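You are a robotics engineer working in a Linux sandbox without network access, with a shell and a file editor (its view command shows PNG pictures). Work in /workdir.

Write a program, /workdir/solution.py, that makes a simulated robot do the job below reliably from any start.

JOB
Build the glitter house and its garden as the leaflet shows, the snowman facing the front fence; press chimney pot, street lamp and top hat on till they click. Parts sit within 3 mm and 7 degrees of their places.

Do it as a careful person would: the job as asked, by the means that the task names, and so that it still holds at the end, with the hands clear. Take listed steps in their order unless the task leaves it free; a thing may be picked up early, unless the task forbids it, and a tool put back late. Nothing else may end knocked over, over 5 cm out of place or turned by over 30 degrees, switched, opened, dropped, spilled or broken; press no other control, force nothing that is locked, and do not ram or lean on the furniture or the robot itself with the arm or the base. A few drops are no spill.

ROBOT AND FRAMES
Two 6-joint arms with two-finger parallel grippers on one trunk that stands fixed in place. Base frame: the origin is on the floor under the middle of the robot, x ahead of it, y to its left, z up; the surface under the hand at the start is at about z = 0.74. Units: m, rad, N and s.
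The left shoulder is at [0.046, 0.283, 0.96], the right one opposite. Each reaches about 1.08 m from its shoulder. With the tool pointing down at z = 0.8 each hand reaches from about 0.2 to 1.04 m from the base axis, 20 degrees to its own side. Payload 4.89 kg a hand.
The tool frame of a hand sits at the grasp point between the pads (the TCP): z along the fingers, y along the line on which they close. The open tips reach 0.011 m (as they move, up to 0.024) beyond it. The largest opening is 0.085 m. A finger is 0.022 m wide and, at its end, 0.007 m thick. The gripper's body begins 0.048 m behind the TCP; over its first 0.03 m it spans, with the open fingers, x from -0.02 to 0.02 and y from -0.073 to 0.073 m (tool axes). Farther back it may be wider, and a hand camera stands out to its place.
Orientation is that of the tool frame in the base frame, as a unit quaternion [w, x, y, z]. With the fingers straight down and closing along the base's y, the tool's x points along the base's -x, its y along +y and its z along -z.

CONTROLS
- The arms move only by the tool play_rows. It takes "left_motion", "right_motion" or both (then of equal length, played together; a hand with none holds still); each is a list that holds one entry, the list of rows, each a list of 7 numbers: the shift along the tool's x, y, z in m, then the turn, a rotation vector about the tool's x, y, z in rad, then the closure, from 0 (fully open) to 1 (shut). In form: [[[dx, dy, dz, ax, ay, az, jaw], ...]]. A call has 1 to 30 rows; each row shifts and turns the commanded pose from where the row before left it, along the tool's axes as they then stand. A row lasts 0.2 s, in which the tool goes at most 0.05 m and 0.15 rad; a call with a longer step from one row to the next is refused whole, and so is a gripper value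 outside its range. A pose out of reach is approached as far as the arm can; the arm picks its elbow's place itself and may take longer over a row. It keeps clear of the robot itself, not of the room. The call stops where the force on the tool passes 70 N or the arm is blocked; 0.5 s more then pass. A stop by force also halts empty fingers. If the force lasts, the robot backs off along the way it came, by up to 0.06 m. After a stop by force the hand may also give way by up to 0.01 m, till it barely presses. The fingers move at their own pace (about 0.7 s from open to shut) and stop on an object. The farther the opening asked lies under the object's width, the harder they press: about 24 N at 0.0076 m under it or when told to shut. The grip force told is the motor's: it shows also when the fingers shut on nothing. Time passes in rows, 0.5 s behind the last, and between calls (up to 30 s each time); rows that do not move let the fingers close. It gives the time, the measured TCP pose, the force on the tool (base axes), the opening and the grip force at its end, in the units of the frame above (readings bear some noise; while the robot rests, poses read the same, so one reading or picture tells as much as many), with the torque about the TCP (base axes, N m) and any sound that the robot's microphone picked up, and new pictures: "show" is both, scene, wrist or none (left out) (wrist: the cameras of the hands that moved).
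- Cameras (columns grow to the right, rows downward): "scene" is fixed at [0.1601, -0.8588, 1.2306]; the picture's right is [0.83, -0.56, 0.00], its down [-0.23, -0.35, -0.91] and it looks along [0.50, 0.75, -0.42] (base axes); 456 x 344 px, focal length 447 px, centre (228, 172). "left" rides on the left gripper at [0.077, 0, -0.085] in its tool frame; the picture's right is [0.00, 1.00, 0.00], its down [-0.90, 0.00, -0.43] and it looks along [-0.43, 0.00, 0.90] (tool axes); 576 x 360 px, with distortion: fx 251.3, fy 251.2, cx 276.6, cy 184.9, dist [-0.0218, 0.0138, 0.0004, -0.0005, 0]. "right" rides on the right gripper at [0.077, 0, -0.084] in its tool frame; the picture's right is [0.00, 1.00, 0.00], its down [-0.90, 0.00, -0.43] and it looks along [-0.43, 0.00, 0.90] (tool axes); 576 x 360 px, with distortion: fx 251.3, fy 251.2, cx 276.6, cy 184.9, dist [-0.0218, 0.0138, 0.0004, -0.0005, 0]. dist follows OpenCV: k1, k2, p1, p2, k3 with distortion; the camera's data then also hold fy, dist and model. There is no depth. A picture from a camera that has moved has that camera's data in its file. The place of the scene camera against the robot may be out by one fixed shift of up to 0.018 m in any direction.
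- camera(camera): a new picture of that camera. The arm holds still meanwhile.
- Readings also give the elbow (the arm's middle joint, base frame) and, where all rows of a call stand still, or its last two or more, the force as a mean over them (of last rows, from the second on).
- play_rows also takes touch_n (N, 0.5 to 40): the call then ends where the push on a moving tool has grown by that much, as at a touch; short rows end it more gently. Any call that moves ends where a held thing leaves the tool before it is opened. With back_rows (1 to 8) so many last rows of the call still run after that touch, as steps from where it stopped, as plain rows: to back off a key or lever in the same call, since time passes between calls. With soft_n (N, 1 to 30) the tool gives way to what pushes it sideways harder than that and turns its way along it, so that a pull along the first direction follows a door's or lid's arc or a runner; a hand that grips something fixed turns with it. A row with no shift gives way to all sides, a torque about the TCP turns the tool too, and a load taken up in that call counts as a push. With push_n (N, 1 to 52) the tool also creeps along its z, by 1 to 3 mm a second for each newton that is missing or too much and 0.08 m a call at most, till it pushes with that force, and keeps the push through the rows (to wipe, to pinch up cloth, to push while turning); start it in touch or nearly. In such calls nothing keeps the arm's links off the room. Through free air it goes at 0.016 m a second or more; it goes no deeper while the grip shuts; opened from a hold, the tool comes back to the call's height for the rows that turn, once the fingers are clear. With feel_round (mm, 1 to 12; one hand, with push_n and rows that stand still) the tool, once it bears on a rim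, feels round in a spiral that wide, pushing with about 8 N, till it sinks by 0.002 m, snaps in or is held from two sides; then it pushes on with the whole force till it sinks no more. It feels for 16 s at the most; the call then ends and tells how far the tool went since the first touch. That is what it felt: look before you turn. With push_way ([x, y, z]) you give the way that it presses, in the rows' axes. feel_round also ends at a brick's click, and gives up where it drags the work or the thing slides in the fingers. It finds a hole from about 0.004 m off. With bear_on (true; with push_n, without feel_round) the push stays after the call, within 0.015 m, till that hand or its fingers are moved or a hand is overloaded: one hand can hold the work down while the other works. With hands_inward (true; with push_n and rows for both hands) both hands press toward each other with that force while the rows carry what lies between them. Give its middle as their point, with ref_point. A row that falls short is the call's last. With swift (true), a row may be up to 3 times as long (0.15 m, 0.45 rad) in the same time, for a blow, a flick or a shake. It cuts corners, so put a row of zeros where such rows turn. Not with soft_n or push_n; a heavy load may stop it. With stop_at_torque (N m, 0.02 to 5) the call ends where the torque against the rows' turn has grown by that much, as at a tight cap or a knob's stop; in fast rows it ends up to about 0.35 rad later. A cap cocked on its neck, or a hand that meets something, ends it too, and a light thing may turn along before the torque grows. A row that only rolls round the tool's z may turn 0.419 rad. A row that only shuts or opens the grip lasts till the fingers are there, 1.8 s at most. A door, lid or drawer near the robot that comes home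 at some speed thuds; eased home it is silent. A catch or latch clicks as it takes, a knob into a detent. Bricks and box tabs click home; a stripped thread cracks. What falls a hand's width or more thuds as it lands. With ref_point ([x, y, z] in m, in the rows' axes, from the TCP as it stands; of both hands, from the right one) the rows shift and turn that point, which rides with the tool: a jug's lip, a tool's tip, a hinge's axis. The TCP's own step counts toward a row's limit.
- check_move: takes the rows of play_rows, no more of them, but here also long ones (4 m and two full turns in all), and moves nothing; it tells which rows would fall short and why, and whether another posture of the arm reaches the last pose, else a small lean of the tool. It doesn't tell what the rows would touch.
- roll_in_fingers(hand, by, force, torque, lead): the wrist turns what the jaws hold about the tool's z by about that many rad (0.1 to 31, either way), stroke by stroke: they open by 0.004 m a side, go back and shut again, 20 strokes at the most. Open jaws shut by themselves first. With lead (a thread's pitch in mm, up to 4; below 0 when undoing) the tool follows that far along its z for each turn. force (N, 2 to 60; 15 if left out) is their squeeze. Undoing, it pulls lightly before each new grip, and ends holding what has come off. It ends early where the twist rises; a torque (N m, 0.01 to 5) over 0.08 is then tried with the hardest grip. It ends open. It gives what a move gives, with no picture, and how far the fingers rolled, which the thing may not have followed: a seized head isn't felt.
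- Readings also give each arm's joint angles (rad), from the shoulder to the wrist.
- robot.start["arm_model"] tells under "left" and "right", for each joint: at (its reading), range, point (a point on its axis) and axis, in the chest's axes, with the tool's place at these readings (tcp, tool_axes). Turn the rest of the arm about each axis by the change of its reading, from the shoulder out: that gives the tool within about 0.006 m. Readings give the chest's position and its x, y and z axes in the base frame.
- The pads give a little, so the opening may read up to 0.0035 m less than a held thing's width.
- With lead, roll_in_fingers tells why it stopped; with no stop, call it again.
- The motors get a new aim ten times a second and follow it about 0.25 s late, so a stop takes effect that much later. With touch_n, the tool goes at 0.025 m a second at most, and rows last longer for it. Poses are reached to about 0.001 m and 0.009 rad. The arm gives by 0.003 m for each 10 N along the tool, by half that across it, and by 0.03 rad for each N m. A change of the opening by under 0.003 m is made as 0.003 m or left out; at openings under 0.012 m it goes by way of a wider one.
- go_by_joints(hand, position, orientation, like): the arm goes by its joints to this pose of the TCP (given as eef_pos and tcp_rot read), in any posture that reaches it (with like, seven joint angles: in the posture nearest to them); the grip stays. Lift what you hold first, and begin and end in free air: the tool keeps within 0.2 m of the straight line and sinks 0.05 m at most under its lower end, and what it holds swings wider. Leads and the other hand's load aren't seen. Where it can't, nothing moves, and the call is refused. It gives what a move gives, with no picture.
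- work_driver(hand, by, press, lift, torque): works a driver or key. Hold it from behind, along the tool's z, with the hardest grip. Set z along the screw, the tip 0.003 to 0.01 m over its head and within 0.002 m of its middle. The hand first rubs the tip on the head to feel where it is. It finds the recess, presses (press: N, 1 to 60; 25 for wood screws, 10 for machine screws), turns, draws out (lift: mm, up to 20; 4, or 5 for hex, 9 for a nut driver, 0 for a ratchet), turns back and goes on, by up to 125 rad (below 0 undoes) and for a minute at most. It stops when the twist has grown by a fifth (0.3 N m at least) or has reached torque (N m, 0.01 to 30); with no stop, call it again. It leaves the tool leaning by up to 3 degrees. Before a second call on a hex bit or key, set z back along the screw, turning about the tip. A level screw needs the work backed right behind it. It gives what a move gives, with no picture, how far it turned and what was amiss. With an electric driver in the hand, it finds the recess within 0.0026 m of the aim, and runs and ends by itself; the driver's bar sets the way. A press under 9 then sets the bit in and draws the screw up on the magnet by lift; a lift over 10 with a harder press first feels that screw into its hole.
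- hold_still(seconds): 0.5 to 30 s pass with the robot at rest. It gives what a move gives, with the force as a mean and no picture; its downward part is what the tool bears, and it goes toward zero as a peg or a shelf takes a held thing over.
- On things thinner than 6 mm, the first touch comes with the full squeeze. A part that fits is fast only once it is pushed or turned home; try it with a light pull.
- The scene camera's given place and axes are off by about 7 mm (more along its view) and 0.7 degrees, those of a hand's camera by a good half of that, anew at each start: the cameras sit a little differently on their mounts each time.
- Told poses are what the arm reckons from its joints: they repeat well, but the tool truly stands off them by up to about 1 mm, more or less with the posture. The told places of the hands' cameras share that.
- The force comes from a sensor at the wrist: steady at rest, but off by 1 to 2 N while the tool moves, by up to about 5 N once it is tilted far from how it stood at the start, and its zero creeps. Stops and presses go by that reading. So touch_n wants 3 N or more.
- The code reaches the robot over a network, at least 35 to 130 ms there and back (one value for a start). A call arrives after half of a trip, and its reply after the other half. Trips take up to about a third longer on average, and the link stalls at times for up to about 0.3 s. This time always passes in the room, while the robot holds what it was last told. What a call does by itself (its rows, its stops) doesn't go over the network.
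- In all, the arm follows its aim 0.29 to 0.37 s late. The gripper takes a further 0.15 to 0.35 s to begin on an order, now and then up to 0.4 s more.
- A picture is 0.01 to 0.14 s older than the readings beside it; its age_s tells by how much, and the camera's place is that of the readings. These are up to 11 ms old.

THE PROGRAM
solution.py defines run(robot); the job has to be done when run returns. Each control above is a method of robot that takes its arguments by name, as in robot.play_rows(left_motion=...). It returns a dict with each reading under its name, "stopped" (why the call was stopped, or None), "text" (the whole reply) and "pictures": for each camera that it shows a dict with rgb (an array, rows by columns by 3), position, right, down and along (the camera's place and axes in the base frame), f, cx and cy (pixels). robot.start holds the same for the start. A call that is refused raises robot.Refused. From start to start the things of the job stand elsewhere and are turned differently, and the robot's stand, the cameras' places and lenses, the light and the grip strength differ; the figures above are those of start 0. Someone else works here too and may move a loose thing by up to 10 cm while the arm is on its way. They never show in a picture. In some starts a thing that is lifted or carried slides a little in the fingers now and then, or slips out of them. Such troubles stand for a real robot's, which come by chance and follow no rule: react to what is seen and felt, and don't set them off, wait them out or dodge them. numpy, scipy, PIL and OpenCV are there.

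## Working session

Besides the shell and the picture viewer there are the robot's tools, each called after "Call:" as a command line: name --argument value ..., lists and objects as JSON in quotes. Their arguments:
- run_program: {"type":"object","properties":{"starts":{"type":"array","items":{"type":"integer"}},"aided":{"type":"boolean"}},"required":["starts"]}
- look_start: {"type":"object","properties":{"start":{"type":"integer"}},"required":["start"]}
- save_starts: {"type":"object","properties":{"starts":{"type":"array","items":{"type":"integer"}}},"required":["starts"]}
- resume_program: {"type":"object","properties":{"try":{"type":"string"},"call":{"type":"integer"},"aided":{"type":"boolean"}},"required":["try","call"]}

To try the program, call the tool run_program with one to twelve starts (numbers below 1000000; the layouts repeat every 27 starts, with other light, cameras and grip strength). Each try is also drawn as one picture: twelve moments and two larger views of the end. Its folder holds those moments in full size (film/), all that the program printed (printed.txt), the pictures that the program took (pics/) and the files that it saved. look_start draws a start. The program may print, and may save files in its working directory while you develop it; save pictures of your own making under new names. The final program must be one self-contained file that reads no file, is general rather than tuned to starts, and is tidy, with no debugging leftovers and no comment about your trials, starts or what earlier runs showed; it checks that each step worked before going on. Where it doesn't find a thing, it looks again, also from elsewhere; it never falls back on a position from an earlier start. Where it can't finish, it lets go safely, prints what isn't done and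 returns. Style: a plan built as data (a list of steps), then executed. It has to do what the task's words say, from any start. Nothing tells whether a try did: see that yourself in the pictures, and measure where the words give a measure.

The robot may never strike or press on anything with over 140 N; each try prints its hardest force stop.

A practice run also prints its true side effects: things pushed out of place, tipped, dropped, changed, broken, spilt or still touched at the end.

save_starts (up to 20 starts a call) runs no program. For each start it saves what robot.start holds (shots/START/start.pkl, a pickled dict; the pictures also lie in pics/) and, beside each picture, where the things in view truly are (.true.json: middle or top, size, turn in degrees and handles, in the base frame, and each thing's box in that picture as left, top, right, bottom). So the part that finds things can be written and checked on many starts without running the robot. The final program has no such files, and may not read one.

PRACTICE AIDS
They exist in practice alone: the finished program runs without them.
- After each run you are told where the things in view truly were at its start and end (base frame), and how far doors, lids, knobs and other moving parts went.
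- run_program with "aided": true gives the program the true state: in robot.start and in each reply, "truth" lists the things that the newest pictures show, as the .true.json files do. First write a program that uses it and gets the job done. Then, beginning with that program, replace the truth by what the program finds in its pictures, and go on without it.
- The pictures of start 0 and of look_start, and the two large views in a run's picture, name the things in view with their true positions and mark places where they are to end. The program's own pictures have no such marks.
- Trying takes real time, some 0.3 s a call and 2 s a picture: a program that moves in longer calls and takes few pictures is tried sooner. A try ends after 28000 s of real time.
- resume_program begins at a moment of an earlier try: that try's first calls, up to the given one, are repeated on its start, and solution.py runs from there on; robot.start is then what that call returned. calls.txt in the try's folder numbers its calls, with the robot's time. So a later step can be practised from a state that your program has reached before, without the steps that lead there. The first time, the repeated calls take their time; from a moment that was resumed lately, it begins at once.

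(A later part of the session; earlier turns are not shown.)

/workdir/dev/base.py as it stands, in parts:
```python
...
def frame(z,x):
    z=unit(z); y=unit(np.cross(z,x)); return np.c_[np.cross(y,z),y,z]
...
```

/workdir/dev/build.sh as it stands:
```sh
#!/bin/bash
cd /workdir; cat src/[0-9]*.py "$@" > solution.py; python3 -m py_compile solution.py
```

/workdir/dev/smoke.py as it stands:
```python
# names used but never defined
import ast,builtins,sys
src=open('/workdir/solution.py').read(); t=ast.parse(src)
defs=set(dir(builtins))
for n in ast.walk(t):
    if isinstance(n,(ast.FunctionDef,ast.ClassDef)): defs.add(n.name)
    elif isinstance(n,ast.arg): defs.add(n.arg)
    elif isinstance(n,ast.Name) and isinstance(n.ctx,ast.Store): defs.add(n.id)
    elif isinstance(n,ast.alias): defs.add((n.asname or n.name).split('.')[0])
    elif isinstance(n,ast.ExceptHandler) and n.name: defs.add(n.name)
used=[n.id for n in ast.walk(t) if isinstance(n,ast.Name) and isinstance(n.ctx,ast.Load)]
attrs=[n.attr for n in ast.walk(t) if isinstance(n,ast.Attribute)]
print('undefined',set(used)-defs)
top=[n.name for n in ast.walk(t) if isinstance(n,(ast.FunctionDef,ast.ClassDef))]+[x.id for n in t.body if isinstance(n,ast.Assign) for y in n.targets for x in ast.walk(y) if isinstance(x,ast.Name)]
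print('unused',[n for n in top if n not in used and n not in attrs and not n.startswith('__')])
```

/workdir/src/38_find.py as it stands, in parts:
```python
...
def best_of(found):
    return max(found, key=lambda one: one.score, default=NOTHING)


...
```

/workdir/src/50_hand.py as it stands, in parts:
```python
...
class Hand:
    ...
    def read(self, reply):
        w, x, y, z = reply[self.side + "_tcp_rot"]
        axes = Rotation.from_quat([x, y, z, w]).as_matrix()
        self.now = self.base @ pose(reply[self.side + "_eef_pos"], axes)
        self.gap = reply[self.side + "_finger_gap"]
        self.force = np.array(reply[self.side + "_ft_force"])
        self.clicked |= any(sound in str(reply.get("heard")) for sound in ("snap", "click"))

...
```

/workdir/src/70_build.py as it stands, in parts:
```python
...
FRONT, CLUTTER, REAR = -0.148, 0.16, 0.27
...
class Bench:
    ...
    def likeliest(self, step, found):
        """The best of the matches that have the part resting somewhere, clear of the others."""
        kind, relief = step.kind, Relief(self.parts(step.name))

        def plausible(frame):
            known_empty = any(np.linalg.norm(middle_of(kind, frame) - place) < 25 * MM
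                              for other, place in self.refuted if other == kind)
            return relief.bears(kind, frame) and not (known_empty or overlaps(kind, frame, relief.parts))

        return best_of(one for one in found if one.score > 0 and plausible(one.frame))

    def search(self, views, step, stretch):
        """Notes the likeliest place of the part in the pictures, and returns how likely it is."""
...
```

```bash
cd /workdir; sed -n 290,560p src/70_build.py
```

```text
                    self.check_bearings()
                if troubles and step.on and not just_put:
                    self.redo(STEPS[step.on])
                if not just_put:
                    self.seek(step, troubles)
                if not (score := step.name in self.where and self.look_closely(step, just_put)):
                    raise Trouble("it is not where it was last seen")
                if not self.seated(step, self.where[step.name]):
                    just_put = self.advance(step, 1.5 * detours, 0.15 * troubles)
                    detours += not just_put
                elif step.fit.clicks and step.name not in self.clicked:
                    self.press_home(step)
                else:
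                    return self.done.add(step.name)
            except Trouble as trouble:
                print(f"{step.name}: {trouble}")
                self.let_go()
                just_put, troubles = False, troubles + 1
                if troubles % 3 == 0 and score < CERTAIN and step.name in self.where:
                    self.refute(step)
        raise Trouble(f"the {step.name} would not go into its place")

    def redo(self, step):
        """Looks at a finished step's part again, and puts it right if need be."""
        self.done.discard(step.name)
        self.carry_out(step)

    def advance(self, step, reluctance, whim):
        """Takes the part to its place if it can, and says so. Else it takes it to a stopover, or
        makes room round it."""
        place = Stop(0, self.goal(step), step.fit, step.aside)
        here = middle_of(step.kind, self.where[step.name])
        stops = [place, *self.stopovers(step, here, reluctance)]
        if reached := self.bring(step, stops, whim):
            return reached is place

        def distance(other):
            return math.dist(middle_of(other.kind, self.where[other.name]), here)

        def cleared_away(other):
            return (other.name in self.where and self.look_closely(other)
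                    and self.bring(other, self.stopovers(other, here, 0), whim))

        loose = [STEPS[name] for name in self.where.keys() - self.done - {step.name}]
        near = sorted((other for other in loose if distance(other) < 0.11), key=distance)
        in_the_way = (other for other in near if self.route(step, stops, whim, other.name)[1])
        if any(map(cleared_away, in_the_way)) or self.nudge(step, whim) or any(map(cleared_away, near)):
            return False
        raise Trouble("there is no room to take it")

    def nudge(self, step, whim):
        """Pushes a part that the fingers cannot get round toward free ground, if there is a way."""
        hand, frame, luck = self.hand, self.where[step.name], np.random.default_rng()
        options = pushes(hand, step.kind, frame, Relief(self.parts(step.name)))
        for _, first, way in sorted(options, key=lambda option: option[0] + whim * luck.random()):
            if hand.confirms(first):
                hand.travel(raised(first, 30 * MM), Relief(self.parts()), opening=0)
                if not hand.feel_to(first, 4 * MM):
                    hand.feel_to(shifted(first, way), 4 * MM)
                    hand.move(shifted(hand.aim, -3 * MM * unit(way)))
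                return True
        return False

    def stopovers(self, step, away_from, reluctance):
        """Free places to put the part down in, with a guess at the cost of going on from there."""
        kind, others = step.kind, self.parts(step.name)
        if kind in PANELS:
            stops = [Stop(1.5, slot, SLOT) for slot in rack_slots(kind)]
            stops += [Stop(3, frame, REST) for frame in ledge_poses(kind)]
        else:
            attitudes = [(1.5, np.eye(3)), (7, self.where[step.name][:3, :3])]
            attitudes += [(3.5, yawed(yaw * DEG) @ pitched(KINDS[kind].tilts[1] * DEG))
                          for yaw in range(0, 360, 60)]
            stops = [Stop(cost, laid(kind, spot, axes), REST)
                     for spot in Relief(others).free_spots(3) for cost, axes in attitudes]
        return sorted((stop._replace(cost=stop.cost + reluctance) for stop in stops
                       if clearance(carry(stop.frame, part_skin(kind)), others, 0.01) > 5 * MM
                       and math.dist(middle_of(kind, stop.frame), away_from) > 0.05
                       and displacement(kind, stop.frame, self.where[step.name]) > 0.05
                       and self.hand.commands(kind, stop.frame)),
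                      key=lambda stop: stop.cost)

    def route(self, step, stops, whim, *without):
        """The part's stand, the stop that costs least in all, if any, and the move to it."""
        riders = [name for name in self.done if STEPS[name].on == step.name]
        frame, others = self.where[step.name], Relief(self.parts(step.name, *riders, *without))
        for skews in ((0,), (20, -20, 35, -35))[:1 + (abs(frame[2, 2]) < 0.5)]:
            source = Stand(self.hand, step.kind, frame, others, PICK_MARGINS, skews)
            stop, move = best_route(source, stops, whim)
            if stop:
                break
        return source, stop, move

    def bring(self, step, stops, whim):
        """Takes the part to the best of the stops, and returns that stop, if any."""
        source, stop, move = self.route(step, stops, whim)
        if stop:
            held = self.pick(step, move, source.relief)
            origin = move.take.tool @ move.held
            del self.where[step.name]
            self.refuted.clear()
            try:
                there = raised(move.leave.tool @ move.held, -stop.fit.spare * MM)
                self.put(step, held, stop._replace(frame=there), move.leave)
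            except Trouble:
                if self.hand.holding:
                    back = Stop(0, origin, SLOT if racked(step.kind, origin) else REST)
                    self.put(step, held, back, move.take)
                raise
        return stop

    def pick(self, step, move, relief):
        """Grips the part. Returns its pose in the tool frame."""
        hand, take, frame = self.hand, move.take.tool, self.where[step.name]
        top = carry(frame, CORNERS[step.kind])[:, 2].max()
        rise = top + 15 * MM - carry(take, hand_skin(whole_mm(move.take.opening)))[:, 2].min()
        hand.travel(raised(take, rise), relief, opening=move.take.opening)
        if self.contradicts([hand.view()], step.name):
            raise Trouble("it has been moved")
        if hand.feel_to(take, 4 * MM) and hand.now[2, 3] > take[2, 3] + 3 * MM:
            raise Trouble("the fingers met something on their way down")
        if depth := felt_depth(step.kind, frame):
            hand.reach_down(move.width)
            take = raised(take, -depth)
        hand.open_to(move.width - KINDS[step.kind].squeeze * MM)
        miss, width = inverse(hand.now) @ take, hand.gap
        try:
            if not hand.pinches() or abs(width - move.width) > 3 * MM:
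                raise Trouble(f"the fingers closed to {whole_mm(width)} mm")
            hand.holding = True
            hand.lift_off()
        except Trouble:
            hand.open_to(move.take.opening)
            raise
        return pose(miss[:3, 3] * [1, 0, 1], turn(turn_vector(miss[:3, :3]) * [0, 1, 0])) @ move.held

    def put(self, step, held, stop, berth):
        """Carries the held part to the stop, fits it there and lets go."""
        hand = self.hand
        over = shifted(stop.frame, np.array([*stop.aside, stop.fit.depth + HOVER]) * MM)
        hand.travel(over @ inverse(held), Relief(self.parts()), carry(held, part_skin(step.kind)))
        holds = [held, *self.regauged(step.kind, held)]
        hand.clicked = False
        self.enter(holds[-1:] if stop.fit is REST else holds, stop)
        if stop.fit.clicks:
            for force in (8, 13, 18):
                if not hand.clicked:
                    hand.push(force)
            if hand.clicked:
                self.clicked.add(step.name)
        self.where[step.name] = stop.frame
        hand.open_to(berth.opening)

    def regauged(self, kind, held):
        """Yields another pose of the held part in the tool frame if the camera suggests that it has
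        shifted sideways or turned. How far it has slid down is left for the touch to tell."""
        if kind in PANELS and not by_edges(kind, held):
            return
        hand, believed = self.hand, self.hand.now @ held
        seen = seen_in_hand(self.sights([hand.view()])[0], kind, believed)
        shift = middle_of(kind, seen.frame) - middle_of(kind, believed)
        lean = angle_between(seen.frame[:3, 2], believed[:3, 2])
        if seen.score > SURE and (np.linalg.norm(shift[:2]) > 2.2 * MM or lean > 4 * DEG):
            yield inverse(hand.now) @ raised(seen.frame, -shift[2])

    def enter(self, holds, stop):
        """Lowers the held part till it is in its slot or over its peg, trying each of the ways in
        which it may lie in the hand.

        It is in when it stands well under the rim. The rim counts as high as the highest touch,
        since a part that has slid down in the fingers meets everything early.
        """
        hand, fit = self.hand, stop.fit
        aims = [stop.frame @ pose([x * MM, y * MM, 0], yawed(spin * DEG)) @ inverse(held)
                for x, y, spin in fit.probes for held in holds]
        rim, start, turns, misses = fit.depth, fit.depth + HOVER, list(range(len(aims))), {}

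        def height(aim):
            return (hand.now - aim)[2, 3] / MM

        if any(stop.aside):
            beside = shifted(aims[0], np.array([*stop.aside, 0]) * MM)
            if hand.feel_to(raised(beside, (fit.depth + 4) * MM)):
                rim = height(beside)
            start = rim + 4
            hand.move(raised(beside, start * MM), step=3 * MM)
        while turns:
            aim = aims[number := turns.pop(0)]
            hand.move(raised(aim, start * MM), step=3 * MM)
            if not hand.feel_to(raised(aim, -12 * MM)) and fit is PEG:
                raise Trouble("there is no peg under it")
            rim = max(rim, height(aim))
            half_on = fit is PEG and rim - 4.5 < height(aim) < rim - 2.5
            if half_on or fit.feels and height(aim) > max(1.5, rim - 7):
                hand.push(8)
            if fit.feels and height(aim) > rim - 4.5:
                hand.push(10, feel_round=3)
            if fit is REST or height(aim) <= rim - 4.5 or fit is PEG and hand.clicked:
                return
            turns[:0] = [earlier for earlier in misses if misses[earlier] <= rim - 4.5]
            misses = {n: at for n, at in {**misses, number: height(aim)}.items() if at > rim - 4.5}
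            start = rim + (4 if rim > fit.depth + 12 else fit.depth + 3)
            hand.move(raised(hand.aim, (start - height(aim)) * MM), step=4 * MM)
        raise Trouble("it found no way in")

    def press_home(self, step):
        """Presses on the part's top with the shut fingers till it clicks."""
        hand, relief = self.hand, Relief(self.parts(step.name))
        top = carry(self.where[step.name], 2 * MIDDLES[step.kind])
        tools = np.array([pose(top, tool_axes(yaw * DEG)) @ pose([0, 3 * MM, -tip_reach(0)])
                          for yaw in range(0, 360, 30)])
        berth = best_berth(hand, (relief, relief), tools, 0, (0,))
        if berth.tool is None:
            raise Trouble("there is no room to press it")
        hand.travel(raised(berth.tool, 15 * MM), Relief(self.parts()), opening=0)
        hand.clicked = False
        hand.feel_to(raised(berth.tool, -6 * MM))
        for force in (15, 25, 35, 45, 52):
            if not hand.clicked:
                hand.push(force)
        if not hand.clicked and hand.now[2, 3] > berth.tool[2, 3] + 3 * MM:
            raise Trouble("it does not go home")
        self.clicked.add(step.name)

    def let_go(self):
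        """Sets down whatever the hand still holds, right where it is."""
        hand = self.hand
        with contextlib.suppress(Trouble):
            if hand.holding:
                hand.feel_to(raised(hand.aim, -0.3), 3 * MM)
                hand.open_to(hand.gap + 10 * MM)

    def disturbed(self, stage):
        """The steps of a stage whose parts no longer look as if they were in their places.
        The tea light, walled in, can neither be seen nor get out."""
        self.use("right")
        self.check_bearings()
        views = self.look_over(0, INSPECTION, 0.27)
        for step in (step for step in stage if step.kind != "tea light"):
            sights, frame = self.sights(views, step.name), self.where[step.name]
            found = self.refit(sights, step, settled(sights, step.kind, frame))
            if found.score < DOUBTFUL or not self.seated(step, found.frame, leeway=1.8):
                yield step

    def finish(self):
        """Lets go and takes the hand out of the way."""
        self.let_go()
        self.hand.travel(self.hand.parking(), Relief(self.parts()))


def run(robot):
    builder = Builder(robot)
    try:
        builder.find_plate()
        for stage in STAGES:
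            for step in stage:
                builder.carry_out(step)
            for step in list(builder.disturbed(stage)):
                builder.redo(step)
    except (Trouble, robot.Refused) as trouble:
        print(f"Stopped: {trouble}")
    with contextlib.suppress(Trouble, robot.Refused):
        builder.finish()
    missing = [step.name for step in PLAN if step.name not in builder.done]
    print("Not done: " + ", ".join(missing) if missing else "The house and its garden are built.")
```

```bash
cd /workdir/dev; cat resume.py; cat slip.py; cat swap.py; cat trace.py | head -60; ls ../runs | tail -30
```

```text
# usage: resume.py run "step name" [extra tail file] -> builds solution.py that resumes at this step; prints the call
import sys,pickle,base64,subprocess,os
run,step=sys.argv[1:3]
st=pickle.load(open(f'/workdir/runs/{run}/state_{step.replace(" ","_")}.pkl','rb'))
if 'start' not in st:
    d=pickle.load(open('/workdir/shots/%s/start.pkl'%run.split('start')[1],'rb')); st['start']={k:d[k] for k in ('arm_model','chest position','chest axes')}
tail='''
import base64
_ST=pickle.loads(base64.b64decode(%r))
def restored(b):
    b.where,b.done,b.clicked=_ST['where'],_ST['done'],_ST['clicked']
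    for s,(base,err,white,aim,jaw) in _ST['hands'].items():
        h=b.hands[s]; h.work_in(inverse(base)); h.camera.error,h.camera.white,h.aim,h.jaw=err,white,aim,jaw
    b.hand=b.hands[_ST['side']]; _S['calls']=_ST['call']
    for k,v in _ST.get('extra',{}).items(): setattr(b,k,v)
Builder.find_plate=restored
_run2=run
def run(robot):
    robot.start.update(_ST['start']); _run2(robot)
_co=Builder.carry_out
class _Enough(Exception): pass
def _carry(b,step):
    if step.name not in b.done: _co(b,step)
    if step.name==%r: raise _Enough()
Builder.carry_out=_carry
_before=set(_ST['done']); _di=Builder.disturbed
Builder.disturbed=lambda b,stage:[] if all(s.name in _before for s in stage) else _di(b,stage)
'''%(base64.b64encode(pickle.dumps(st)).decode(),os.environ.get('UNTIL',''))
open('/tmp/tail.py','w').write(tail)
subprocess.run(['/workdir/dev/build.sh','dev/trace.py','/tmp/tail.py',*sys.argv[3:]],check=True)
print('call',st['call'])

# experiment: every part slips out of the fingers once, at a random moment; failed steps are skipped
_rng=np.random.default_rng()
_D=dict(rows=None,had=set())
SHARE=0.45
class Hopeless(Exception): pass
def _after_pick_arm(b,step,m,rel):
    _D['rows']=None
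    if step.name not in _D['had'] and step.name==_D.get('cur'):
        _D['had'].add(step.name)
        if _rng.random()<SHARE: _D['rows']=int(_rng.integers(5,36)); _D['name']=step.name
wrap(Builder,'pick',None,_after_pick_arm)
wrap(Builder,'enter',None,lambda *a:_D.update(rows=None))
_play=Hand.play
def _slipping(h,poses,**o):
    if _D['rows'] is None or not h.holding: return _play(h,poses,**o)
    if len(poses)<=_D['rows'] or o:
        _D['rows']=max(0,_D['rows']-len(poses)); return _play(h,poses,**o)
    n=_D['rows']; _D['rows']=None; poses=(poses+[poses[-1]]*4)[:n+4]
    if n>20: _play(h,poses[:n-10]); poses=poses[n-10:]; n=10
    m=h.motion(poses); rows=m[h.side+'_motion'][0]
    for r in rows[max(0,n-2):]: r[6]=float(np.clip(1-(h.gap+0.004)/FULL_GAP,0,1))
    rep=h.robot.play_rows(**m); h.read(rep); h.aim=h.now if rep['stopped'] else poses[-1]
    h.read(h.robot.play_rows(**h.motion([h.aim]*4))); h.read(h.robot.play_rows(**h.motion([h.aim]*3)))
    say('SLIP',_D['name'],short(poses[min(n,len(poses)-1)]),'still held' if h.pinches() else '')
    h.check_hold(); raise Trouble('slid')
Hand.play=_slipping
_co0=Builder.carry_out
def _co1(b,step):
    top=_D.get('cur') is None
    if not top: return _co0(b,step)
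    _D['cur']=step.name; _D['miss']=0
    try:
        if step.on and step.on not in b.done or step.name=='roof' and len(b.done)<5: say('SKIPPED',step.name)
        else: _co0(b,step)
    except (Trouble,Hopeless) as e: say('FAILED',step.name,e); builtins.print('FAILED',step.name)
    _D['cur']=None
Builder.carry_out=_co1
_dist=Builder.disturbed
Builder.disturbed=lambda b,stage:_dist(b,stage) if all(s.name in b.done for s in stage) else []
_print=print
def print(*a):
    say('PRINT',*a); (':' in a[0] and 'Not done' not in a[0]) or builtins.print(*a)
    _D['miss']=_D.get('miss',0)+1 if 'last seen' in a[0] or 'no room' in a[0] else 0
    if _D['miss']>3: raise Hopeless('hopeless')

# experiment: some steps begin with the other hand
_SW={s.name:np.random.default_rng().random()<0.15 for s in PLAN}
_as=Builder.assign
def _assign(b,step,swap):
    was=b.sides[step.name]; _as(b,step,swap!=_SW[step.name])
    if was!=b.sides[step.name]: say('SWAP',step.name,b.sides[step.name])
Builder.assign=_assign

import pickle, json, builtins, time, traceback
np.set_printoptions(suppress=True, linewidth=200, precision=1)
_out=open('log.txt','w'); _S=dict(n=0,calls=0,truth=[],t=0,b=None,t0=time.time())
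def say(*a): builtins.print('[%d %.0f %.0f]'%(_S['calls'],_S['t'],time.time()-_S['t0']),*a,file=_out,flush=True)
def print(*a): say('PRINT',*a); builtins.print(*a)
NAMES={'side wall':'side wall','back gable':'back gable','door gable':'door gable','garden gate':'gate','picket fence':'fence','small glitter tree':'small tree','tall glitter tree':'tall tree','battery tea light':'tea light','glitter roof':'roof','snowman':'snowman','chimney pot':'chimney pot','street lamp':'street lamp','top hat':'top hat'}
def _things(rep):
    tr=rep.get('truth'); return (tr['things'] if isinstance(tr,dict) else tr) or []
class Spy:
    def __init__(s,robot): s.r=robot; s.start=robot.start; s.Refused=robot.Refused; _S['start']=robot.start
    def __getattr__(s,k):
        def call(**a):
            rep=getattr(s.r,k)(**a); _S['calls']+=1; _S['t']=rep.get('time',_S['t']); _S['rep']=rep
            if k=='camera': _S['truth']=_things(rep)
            if rep.get('heard'): say('  heard',rep['heard'])
            st=rep.get('stopped')
            if st and 'as much as was asked' not in st: say('  stopped',st[:150])
            if k=='play_rows' and ('short' in rep['text'] or 'reach' in rep['text']): say('  text',[l[:200] for l in rep['text'].split('\n') if 'short' in l])
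            return rep
        return call
def vs(kind,frame):
    h=_S['b'].hand; f=inverse(h.base)@frame; c=middle_of(kind,f); ts=[t for t in _S['truth'] if NAMES.get(t['name'])==kind]
    if not ts: return '-'
    t=min(ts,key=lambda t:np.linalg.norm(c-t['centre'])); n=max(KINDS[kind].turns,1)
    return 'err %s tilt %.1f/%.1f'%((c-t['centre'])*1000,tilt_of(f)/DEG,t['tilt'])+(' yaw %.1f'%(wrapped((heading(f)-(t['yaw']+90)*DEG)*n)/n/DEG) if KINDS[kind].turns else '')
def short(f): return '%s t%.0f y%.0f'%(f[:3,3]*1000,tilt_of(f)/DEG,heading(f)/DEG)
def wrap(owner,name,after=None,before=None):
    old=getattr(owner,name) if not isinstance(owner,dict) else owner[name]
    def new(*a,**k):
        if before: before(*a,**k)
        r=old(*a,**k)
        if after: after(r,*a,**k)
        return r
    if isinstance(owner,dict): owner[name]=new
    else: setattr(owner,name,new)
def keep(v,h):
    b=_S['b']; _S['n']+=1; v.no=_S['n']
    pickle.dump(dict(rgb=(v.rgb*255).round().astype(np.uint8),position=v.told[:3,3],right=v.told[:3,0],down=v.told[:3,1],along=v.told[:3,2],f=v.focal[0],fy=v.focal[1],cx=v.centre[0],cy=v.centre[1],dist=v.dist,error=v.camera.error,white=v.camera.white,tool=v.tool,gap=v.gap,other=dict(base=h.base,side=h.side,where=dict(b.where),truth=_S['truth'],done=set(b.done),call=_S['calls'])),open('v%03d.pkl'%v.no,'wb'))
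wrap(Hand,'view',keep)
wrap(Builder,'__init__',lambda r,b,rob:_S.update(b=b))
wrap(globals(),'calibrate',lambda r,*a:say('cal share %.2f'%r[1],short(r[0]),a[0][0].camera.error[:3]*1000))
wrap(Bench,'search',lambda r,b,views,step,*a:views and say('search v%d'%views[0].no,step.name,'%.2f'%r,short(b.where[step.name]) if step.name in b.where else None))
wrap(Bench,'contradicts',lambda r,b,views,name:r and say('CONTRADICTS v%d'%views[0].no,name))
_sc={}
wrap(Bench,'look_closely',lambda r,b,step,*a:say('close v%d'%(_S['n']-1),step.name,*(['NONE'] if not r else ['%.2f'%r,short(b.where[step.name]),vs(step.kind,b.where[step.name])])))
wrap(globals(),'seen_in_hand',lambda r,s,kind,f:say('inhand v%d'%s.view.no,kind,'%.2f'%r.score,'moved',(middle_of(kind,r.frame)-middle_of(kind,f))*1000,'| prior',vs(kind,f),'| fit',vs(kind,r.frame)) or pickle.dump((kind,f),open('h%03d.pkl'%s.view.no,'wb')))
wrap(Builder,'pick',lambda r,b,step,m,rel:say('picked gap %.1f f %.0f'%(b.hand.gap*1000,_S['rep'][b.hand.side+'_gripper_force'])),lambda b,step,m,rel:say('move %.1f take %.1f lean %.0f open %.0f leave %.1f lean %.0f open %.0f'%(m.cost,m.take.cost,angle_between(m.take.tool[:3,2],-UP)/DEG,m.take.opening*1000,m.leave.cost,angle_between(m.leave.tool[:3,2],-UP)/DEG,m.leave.opening*1000),'to',short(m.leave.tool@m.held)))
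wrap(Builder,'enter',lambda r,b,*a:_S.update(seat=None),lambda b,holds,stop:(len(holds)>1 and say('  TWO',(inverse(holds[0])@holds[1])[:3,3]*1000),_S.update(seat=stop.frame@inverse(holds[0]),seat2=stop.frame@inverse(holds[0]))))
wrap(Hand,'feel_to',lambda r,h,goal,*a,**k:(r or _S.get('seat') is not None) and say('  touch' if r else '  free',(h.now-(goal if _S.get('seat') is None else _S['seat']))[:3,3]*1000,h.force))
wrap(Hand,'push',lambda r,h,f,**k:say('  push',f,*k,(h.now-_S['seat2'])[:3,3]*1000,h.force))
wrap(Hand,'reach_down',lambda r,h,w:say('  down',(h.now-_S['rd'])[:3,3]*1000),lambda h,w:_S.update(rd=h.now))
wrap(Builder,'nudge',lambda r,b,*a:say('NUDGE',r,short(b.hand.now)))
wrap(Hand,'confirms',lambda r,h,t:r or say('  BARRED',short(t),_S['rep']['text'][:150]))
wrap(Builder,'refit',lambda r,b,s,step,f:len(s)>2 and say('inspect',step.name,'%.2f'%r.score,b.seated(step,r.frame),short(r.frame)))
wrap(Builder,'carry_out',None,lambda b,step:(say('== STEP',step.name),pickle.dump(dict(where=b.where,done=b.done,clicked=b.clicked,side=b.hand.side,hands={s:(h.base,h.camera.error,h.camera.white,h.aim,h.jaw) for s,h in b.hands.items()},call=_S['calls'],start={k:_S['start'][k] for k in ('arm_model','chest position','chest axes')}),open('state_%s.pkl'%step.name.replace(' ','_'),'wb'))))
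_mv=Hand.move
def _move(h,goal,*a,**k):
    try: _mv(h,goal,*a,**k)
    except Trouble: say('  MOVEFAIL',(h.now-goal)[:3,3]*1000,apart(h.now,goal)[1]/DEG,h.force,short(goal)); raise
044_start59
044_start60
044_start61
045_start54
046_start62
046_start63
046_start64
046_start65
046_start66
046_start67
046_start68
046_start69
046_start70
046_start71
046_start72
046_start73
047_start3001
047_start3003
047_start3005
047_start3007
047_start3009
047_start3011
047_start3013
047_start3015
047_start3017
047_start3019
047_start3021
047_start3023
048_start3019
049_start3017
```

```bash
cd /workdir; python3 - <<'E'
p='src/70_build.py'
s=open(p).read()
old='''        return best_of(one for one in found if one.score > 0 and plausible(one.frame))
'''
new='''        return best_of(one for one in found
                       if one.score > 0 and one.frame[0, 3] < REAR and plausible(one.frame))
'''
assert old in s
s=s.replace(old,new)
old='''        """The best of the matches that have the part resting somewhere, clear of the others."""'''
new='''        """The best of the matches that have the part resting within the work area, clear of the others."""'''
assert old in s
s=s.replace(old,new)
open(p,'w').write(s)
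E
awk 'length>110' src/*.py; cd dev; ./py resume.py 047_start3017 "top hat"; tail -60 ../runs/047_start3017/log.txt | cut -c1-200 | head -5; grep -n "== STEP top hat" ../runs/047_start3017/log.txt
```

```text
call 941
[2266 5886 8994]   touch [0.3 0.4 3.2] [-2.2 -2.4  0.1]
[2267 5887 8996]   down [ 0.2  0.4 -0.3]
[2269 5891 9000] picked gap 55.9 f 30
[2273 5898 9008] inhand v578 fence 0.30 moved [ 0.   0.  -1.7] | prior - | fit -
[2276 5904 9018]   touch [ 0.  -0.1 12.2] [ 0.8 -0.1 -0.6]
269:[941 2296 2902] == STEP top hat
```

Call:
resume_program --try "047_start3017" --call 941

```text
start 3017: the program ran to its end; ended at 2831 s after 235 calls; force stops 0; side effects: none; picture: runs/050_start3017/film.png
truly, at the start (base frame, m): side wall middle [0.686, 0.355, 0.778], turned -90.0 degrees; side wall middle [0.616, 0.355, 0.778], turned -90.0 degrees; back gable middle [0.686, 0.262, 0.798], turned -90.0 degrees; door gable middle [0.616, 0.262, 0.798], turned -90.0 degrees; garden gate middle [0.546, 0.262, 0.772], turned -90.0 degrees; picket fence middle [0.546, 0.355, 0.769], turned -90.0 degrees; picket fence middle [0.546, 0.44, 0.769], turned -90.0 degrees; picket fence middle [0.616, 0.44, 0.769], turned -90.0 degrees; picket fence middle [0.686, 0.44, 0.769], turned -90.0 degrees; small glitter tree middle [0.484, -0.102, 0.777], turned 96.0 degrees; small glitter tree middle [0.504, -0.31, 0.777], turned 18.0 degrees; tall glitter tree middle [0.494, -0.244, 0.783], turned -15.0 degrees; battery tea light middle [0.551, -0.142, 0.769], turned -90.0 degrees; glitter roof middle [0.658, -0.172, 0.788], turned -90.0 degrees; snowman middle [0.551, -0.21, 0.778], turned -90.0 degrees; chimney pot middle [0.724, -0.372, 0.748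], turned 77.0 degrees
truly, at the end (base frame, m): side wall middle [0.652, 0.055, 0.782], turned -180.0 degrees; back gable middle [0.682, 0.09, 0.802], turned -90.0 degrees; door gable middle [0.622, 0.09, 0.802], turned -90.0 degrees; garden gate middle [0.548, 0.09, 0.776], turned -90.0 degrees; picket fence middle [0.548, 0.036, 0.773], turned -90.0 degrees; picket fence middle [0.548, 0.144, 0.773], turned -90.0 degrees; picket fence middle [0.548, -0.023, 0.773], turned 90.0 degrees; picket fence middle [0.584, -0.067, 0.773], turned -180.0 degrees; small glitter tree middle [0.676, -0.05, 0.781], turned 62.0 degrees; small glitter tree middle [0.608, 0.156, 0.781], turned -45.0 degrees; tall glitter tree middle [0.676, 0.01, 0.787], turned 32.0 degrees; glitter roof middle [0.652, 0.09, 0.842], turned 90.0 degrees; snowman middle [0.608, -0.016, 0.782], turned -91.0 degrees; chimney pot middle [0.652, 0.09, 0.882], turned 107.0 degrees; street lamp middle [0.584, 0.046, 0.799], turned 179.0 degrees; top hat middle [0.608, -0.016, 0.813], turned -53.0 degrees
The house and its garden are built.
```

```bash
cd /workdir; head -60 runs/050_start3017/log.txt | cut -c1-170; sed -n 269,300p runs/047_start3017/log.txt | cut -c1-170
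```

```text
[941 0 0] == STEP top hat
[948 2311 17] close v2 top hat 0.67 [ -82.7 -448.2  -16.7] t26 y-40 -
[950 2311 20] move 0.8 take 0.3 lean 26 open 34 leave 0.1 lean 0 open 32 to [ -3.7 -76.1  41.8] t0 y0
[956 2326 32] picked gap 15.2 f 35
[959 2332 41] inhand v5 top hat 0.64 moved [0.6 0.  0.9] | prior - | fit -
[962 2338 54]   touch [0.7 0.2 8.1] [0.1 0.6 0.6]
[966 2345 68]   touch [-0.8  0.3  2.4] [0.2 0.8 1.3]
[967 2347 75]   push 8 [-0.5  0.3  1.9] [-0.4  0.2  8.5]
[968 2349 80]   heard snap
[968 2349 80]   push 13 [-0.5  0.   0.9] [-1.6 -0.5 12.9]
[976 2365 99] close v6 top hat 0.70 [ -3.3 -75.8  42.2] t1 y-1 -
[976 2365 99] == STEP gate
[985 2386 119] close v9 gate 0.70 [-64.4 202.2 -13. ] t0 y0 -
[987 2386 122] move 0.4 take 0.1 lean 0 open 23 leave 0.2 lean 0 open 21 to [-64.  30.  -9.] t0 y180
[995 2407 143]   touch [ -1.1   0.1 -10.5] [-2.   0.7 -0.6]
[997 2411 152] picked gap 4.8 f 37
[1002 2422 171]   touch [-0.7  0.   0. ] [-0.6 -0.1 -0.7]
[1009 2437 186] close v12 gate 0.74 [-63.1  30.3  -9. ] t0 y-0 -
[1009 2437 186] == STEP right fence
[1016 2452 201] close v15 right fence 0.46 [  5.3 380.6 -13. ] t0 y0 -
[1018 2452 203] move 0.4 take 0.1 lean 0 open 23 leave 0.2 lean 0 open 21 to [-64. -83.  -9.] t0 y0
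[1026 2472 227]   touch [-0.5  0.2 -3.5] [-2.2 -0.4  2.3]
[1028 2476 232] picked gap 4.8 f 36
[1034 2493 250]   touch [ 0.2 -0.2  8.9] [ 0.1 -0.8 -1.5]
[1035 2494 254]   push 8 [-0.2 -1.   8.3] [-2.  -0.3  7.2]
[1036 2498 261]   stopped stopped in row 5 (left hand): it sank and bears again, or is held from two sides; the commanded pose is now the measured one
[1037 2499 264]   push 10 feel_round [-0.7 -1.7 -0.3] [ 0.4 -0.8 -1.2]
[1044 2515 277] close v18 right fence 0.61 [-63.2 -82.8  -9. ] t0 y-0 -
[1044 2515 277] == STEP middle fence
[1051 2534 290] close v21 middle fence 0.52 [-64.3 295.5 -13. ] t0 y-0 -
[1053 2534 294] move 0.6 take 0.2 lean 20 open 23 leave 0.2 lean 20 open 21 to [-64. -24.  -9.] t0 y180
[1061 2555 312]   touch [-1.   0.3 -9.9] [ 0.  -0.8 -0.2]
[1063 2559 319] picked gap 4.8 f 36
[1070 2573 335]   touch [-0.1 -0.9  8.1] [ 0.3 -0.6 -0.1]
[1071 2575 339]   push 8 [-0.1 -1.   8.1] [-1.   0.9  7.2]
[1072 2579 350]   stopped stopped in row 5 (left hand): it sank and bears again, or is held from two sides; the commanded pose is now the measured one
[1073 2581 354]   push 10 feel_round [-0.1 -0.3 -0.2] [-0.3  0.4  0. ]
[1080 2596 379] close v24 middle fence 0.46 [-63.  -24.2  -9. ] t0 y-0 -
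[1080 2596 379] == STEP left fence
[1087 2626 400] close v27 left fence 0.47 [-64.5 380.4 -13. ] t0 y-0 -
[1089 2626 402] move 0.4 take 0.1 lean 0 open 23 leave 0.2 lean 0 open 21 to [-64.  84.  -9.] t0 y0
[1096 2640 416]   touch [ -1.   -0.2 -11.5] [-4.9 -0.3 -0.4]
[1098 2644 423] picked gap 4.8 f 36
[1104 2656 437]   touch [ 1.3 -0.2  9.4] [ 0.4  0.3 -1. ]
[1105 2657 442]   push 8 [ 1.7 -0.2  9.4] [-1.1  0.1  7.5]
[1106 2663 456]   stopped stopped in row 5 (left hand): it sank and bears again, or is held from two sides; the commanded pose is now the measured one
[1107 2664 459]   push 10 feel_round [-1.  -0.2 -0.5] [-0.4 -0.4 -0.9]
[1114 2680 472] close v30 left fence 0.59 [-63.   83.9  -9. ] t0 y-0 -
[1114 2680 472] == STEP side fence
[1121 2700 491] close v33 side fence 0.58 [ 75.8 380.4 -13. ] t0 y-0 -
[1123 2700 493] move 0.3 take 0.1 lean 10 open 23 leave 0.1 lean 10 open 21 to [ -28. -127.   -9.] t0 y-90
[1131 2721 520]   touch [-1.  -0.3 -6.8] [-5.  -0.1  1.4]
[1133 2724 530] picked gap 4.8 f 36
[1139 2741 556]   touch [-0.1  0.4 17.2] [ 0.2  0.1 -0.8]
[1140 2743 561]   push 8 [ 0.1  0.2 17.1] [-0.9  0.9  7.5]
[1141 2745 569]   stopped stopped in row 5 (left hand): it sank and bears again, or is held from two sides; the commanded pose is now the measured one
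[1142 2746 574]   push 10 feel_round [-0.  -0.3  7.5] [-0.3 -0.2 -0.5]
[1149 2762 593] close v36 side fence 0.53 [ -27.4 -127.    -9. ] t0 y90 -
[1162 2786 619] cal share 0.99 [ 1.1  0.  -0.1] t0 y0 [ 3.8 -8.3  2.4]
[1175 2813 647] inspect roof 0.62 True [41.4 30.2 39.7] t0 y0
[941 2296 2902] == STEP top hat
[948 2311 2916] close v245 top hat 0.66 [ -82.2 -448.1  -16.6] t27 y-76 -
[950 2311 2919] move 0.8 take 0.3 lean 27 open 34 leave 0.1 lean 0 open 32 to [ -3.7 -76.1  41.8] t0 y0
[956 2325 2928] picked gap 15.6 f 36
[959 2331 2936] inhand v248 top hat 0.69 moved [0.6 0.  1.2] | prior - | fit -
[959 2331 2936]   TWO [2.9 0.  0.3]
[962 2337 2946]   touch [0.5 0.5 8.2] [0.  0.5 0.2]
[966 2344 2959]   touch [ 4.9 -0.2  3.7] [ 1.6  0.5 -0.2]
[969 2351 2970]   free [ -1.7   0.5 -12.9] [ 0.6  0.3 -0.4]
[970 2353 2973]   push 8 [ -1.7   0.5 -29.5] [-0.1  0.3  0.4]
[971 2355 2980]   push 13 [ -1.5   0.5 -45. ] [-4.9 -2.8 20.7]
[972 2357 2995]   push 18 [ -1.5   0.5 -44.9] [-3.7 -2.1 16.1]
[980 2374 3017] close v249 top hat NONE
[980 2374 3017] PRINT top hat: it is not where it was last seen
[980 2374 3017] == STEP snowman
[988 2390 3033] search v252 top hat 0.38 [ 38.7 -24.6  27.6] t150 y-80
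[992 2400 3042] close v255 top hat NONE
[992 2400 3044] search v252 top hat 0.00 None
[1002 2426 3068] search v257 top hat 0.28 [ 50.5 -13.2   9.3] t148 y-180
[1006 2437 3078] close v261 top hat NONE
[1006 2437 3082] search v257 top hat 0.18 [106.    9.   -3.6] t148 y140
[1011 2454 3098] close v263 top hat NONE
[1011 2454 3103] search v257 top hat 0.00 None
[1019 2476 3124] search v265 top hat 0.00 None
[1021 2485 3133] search v269 top hat 0.22 [129.5 352.9   3.2] t121 y-100
[1021 2485 3133] close v268 top hat NONE
[1021 2485 3136] search v269 top hat 0.00 None
[1029 2508 3165] close v272 snowman 0.53 [-28.  -73.8   0.4] t0 y-1 -
[1031 2508 3172] move 0.4 take 0.1 lean 0 open 44 leave 0.2 lean 0 open 42 to [ -4. -76.  -9.] t0 y0
[1037 2527 3188] picked gap 26.0 f 23
[1040 2529 3191] inhand v275 snowman 0.44 moved [-0.1  0.3 -0.5] | prior - | fit -
[1043 2535 3202]   touch [ 0.4 -0.  15.3] [0.7 1.  0.5]
```

```bash
cd /workdir; dev/build.sh; cp solution.py bak/solution_051.py; cp -r src bak/src_051; cd dev; ./py smoke.py; cd ..; grep -c . solution.py; grep -n "pickle\|open(" solution.py | head
```

```text
undefined set()
unused ['run']
1903
```

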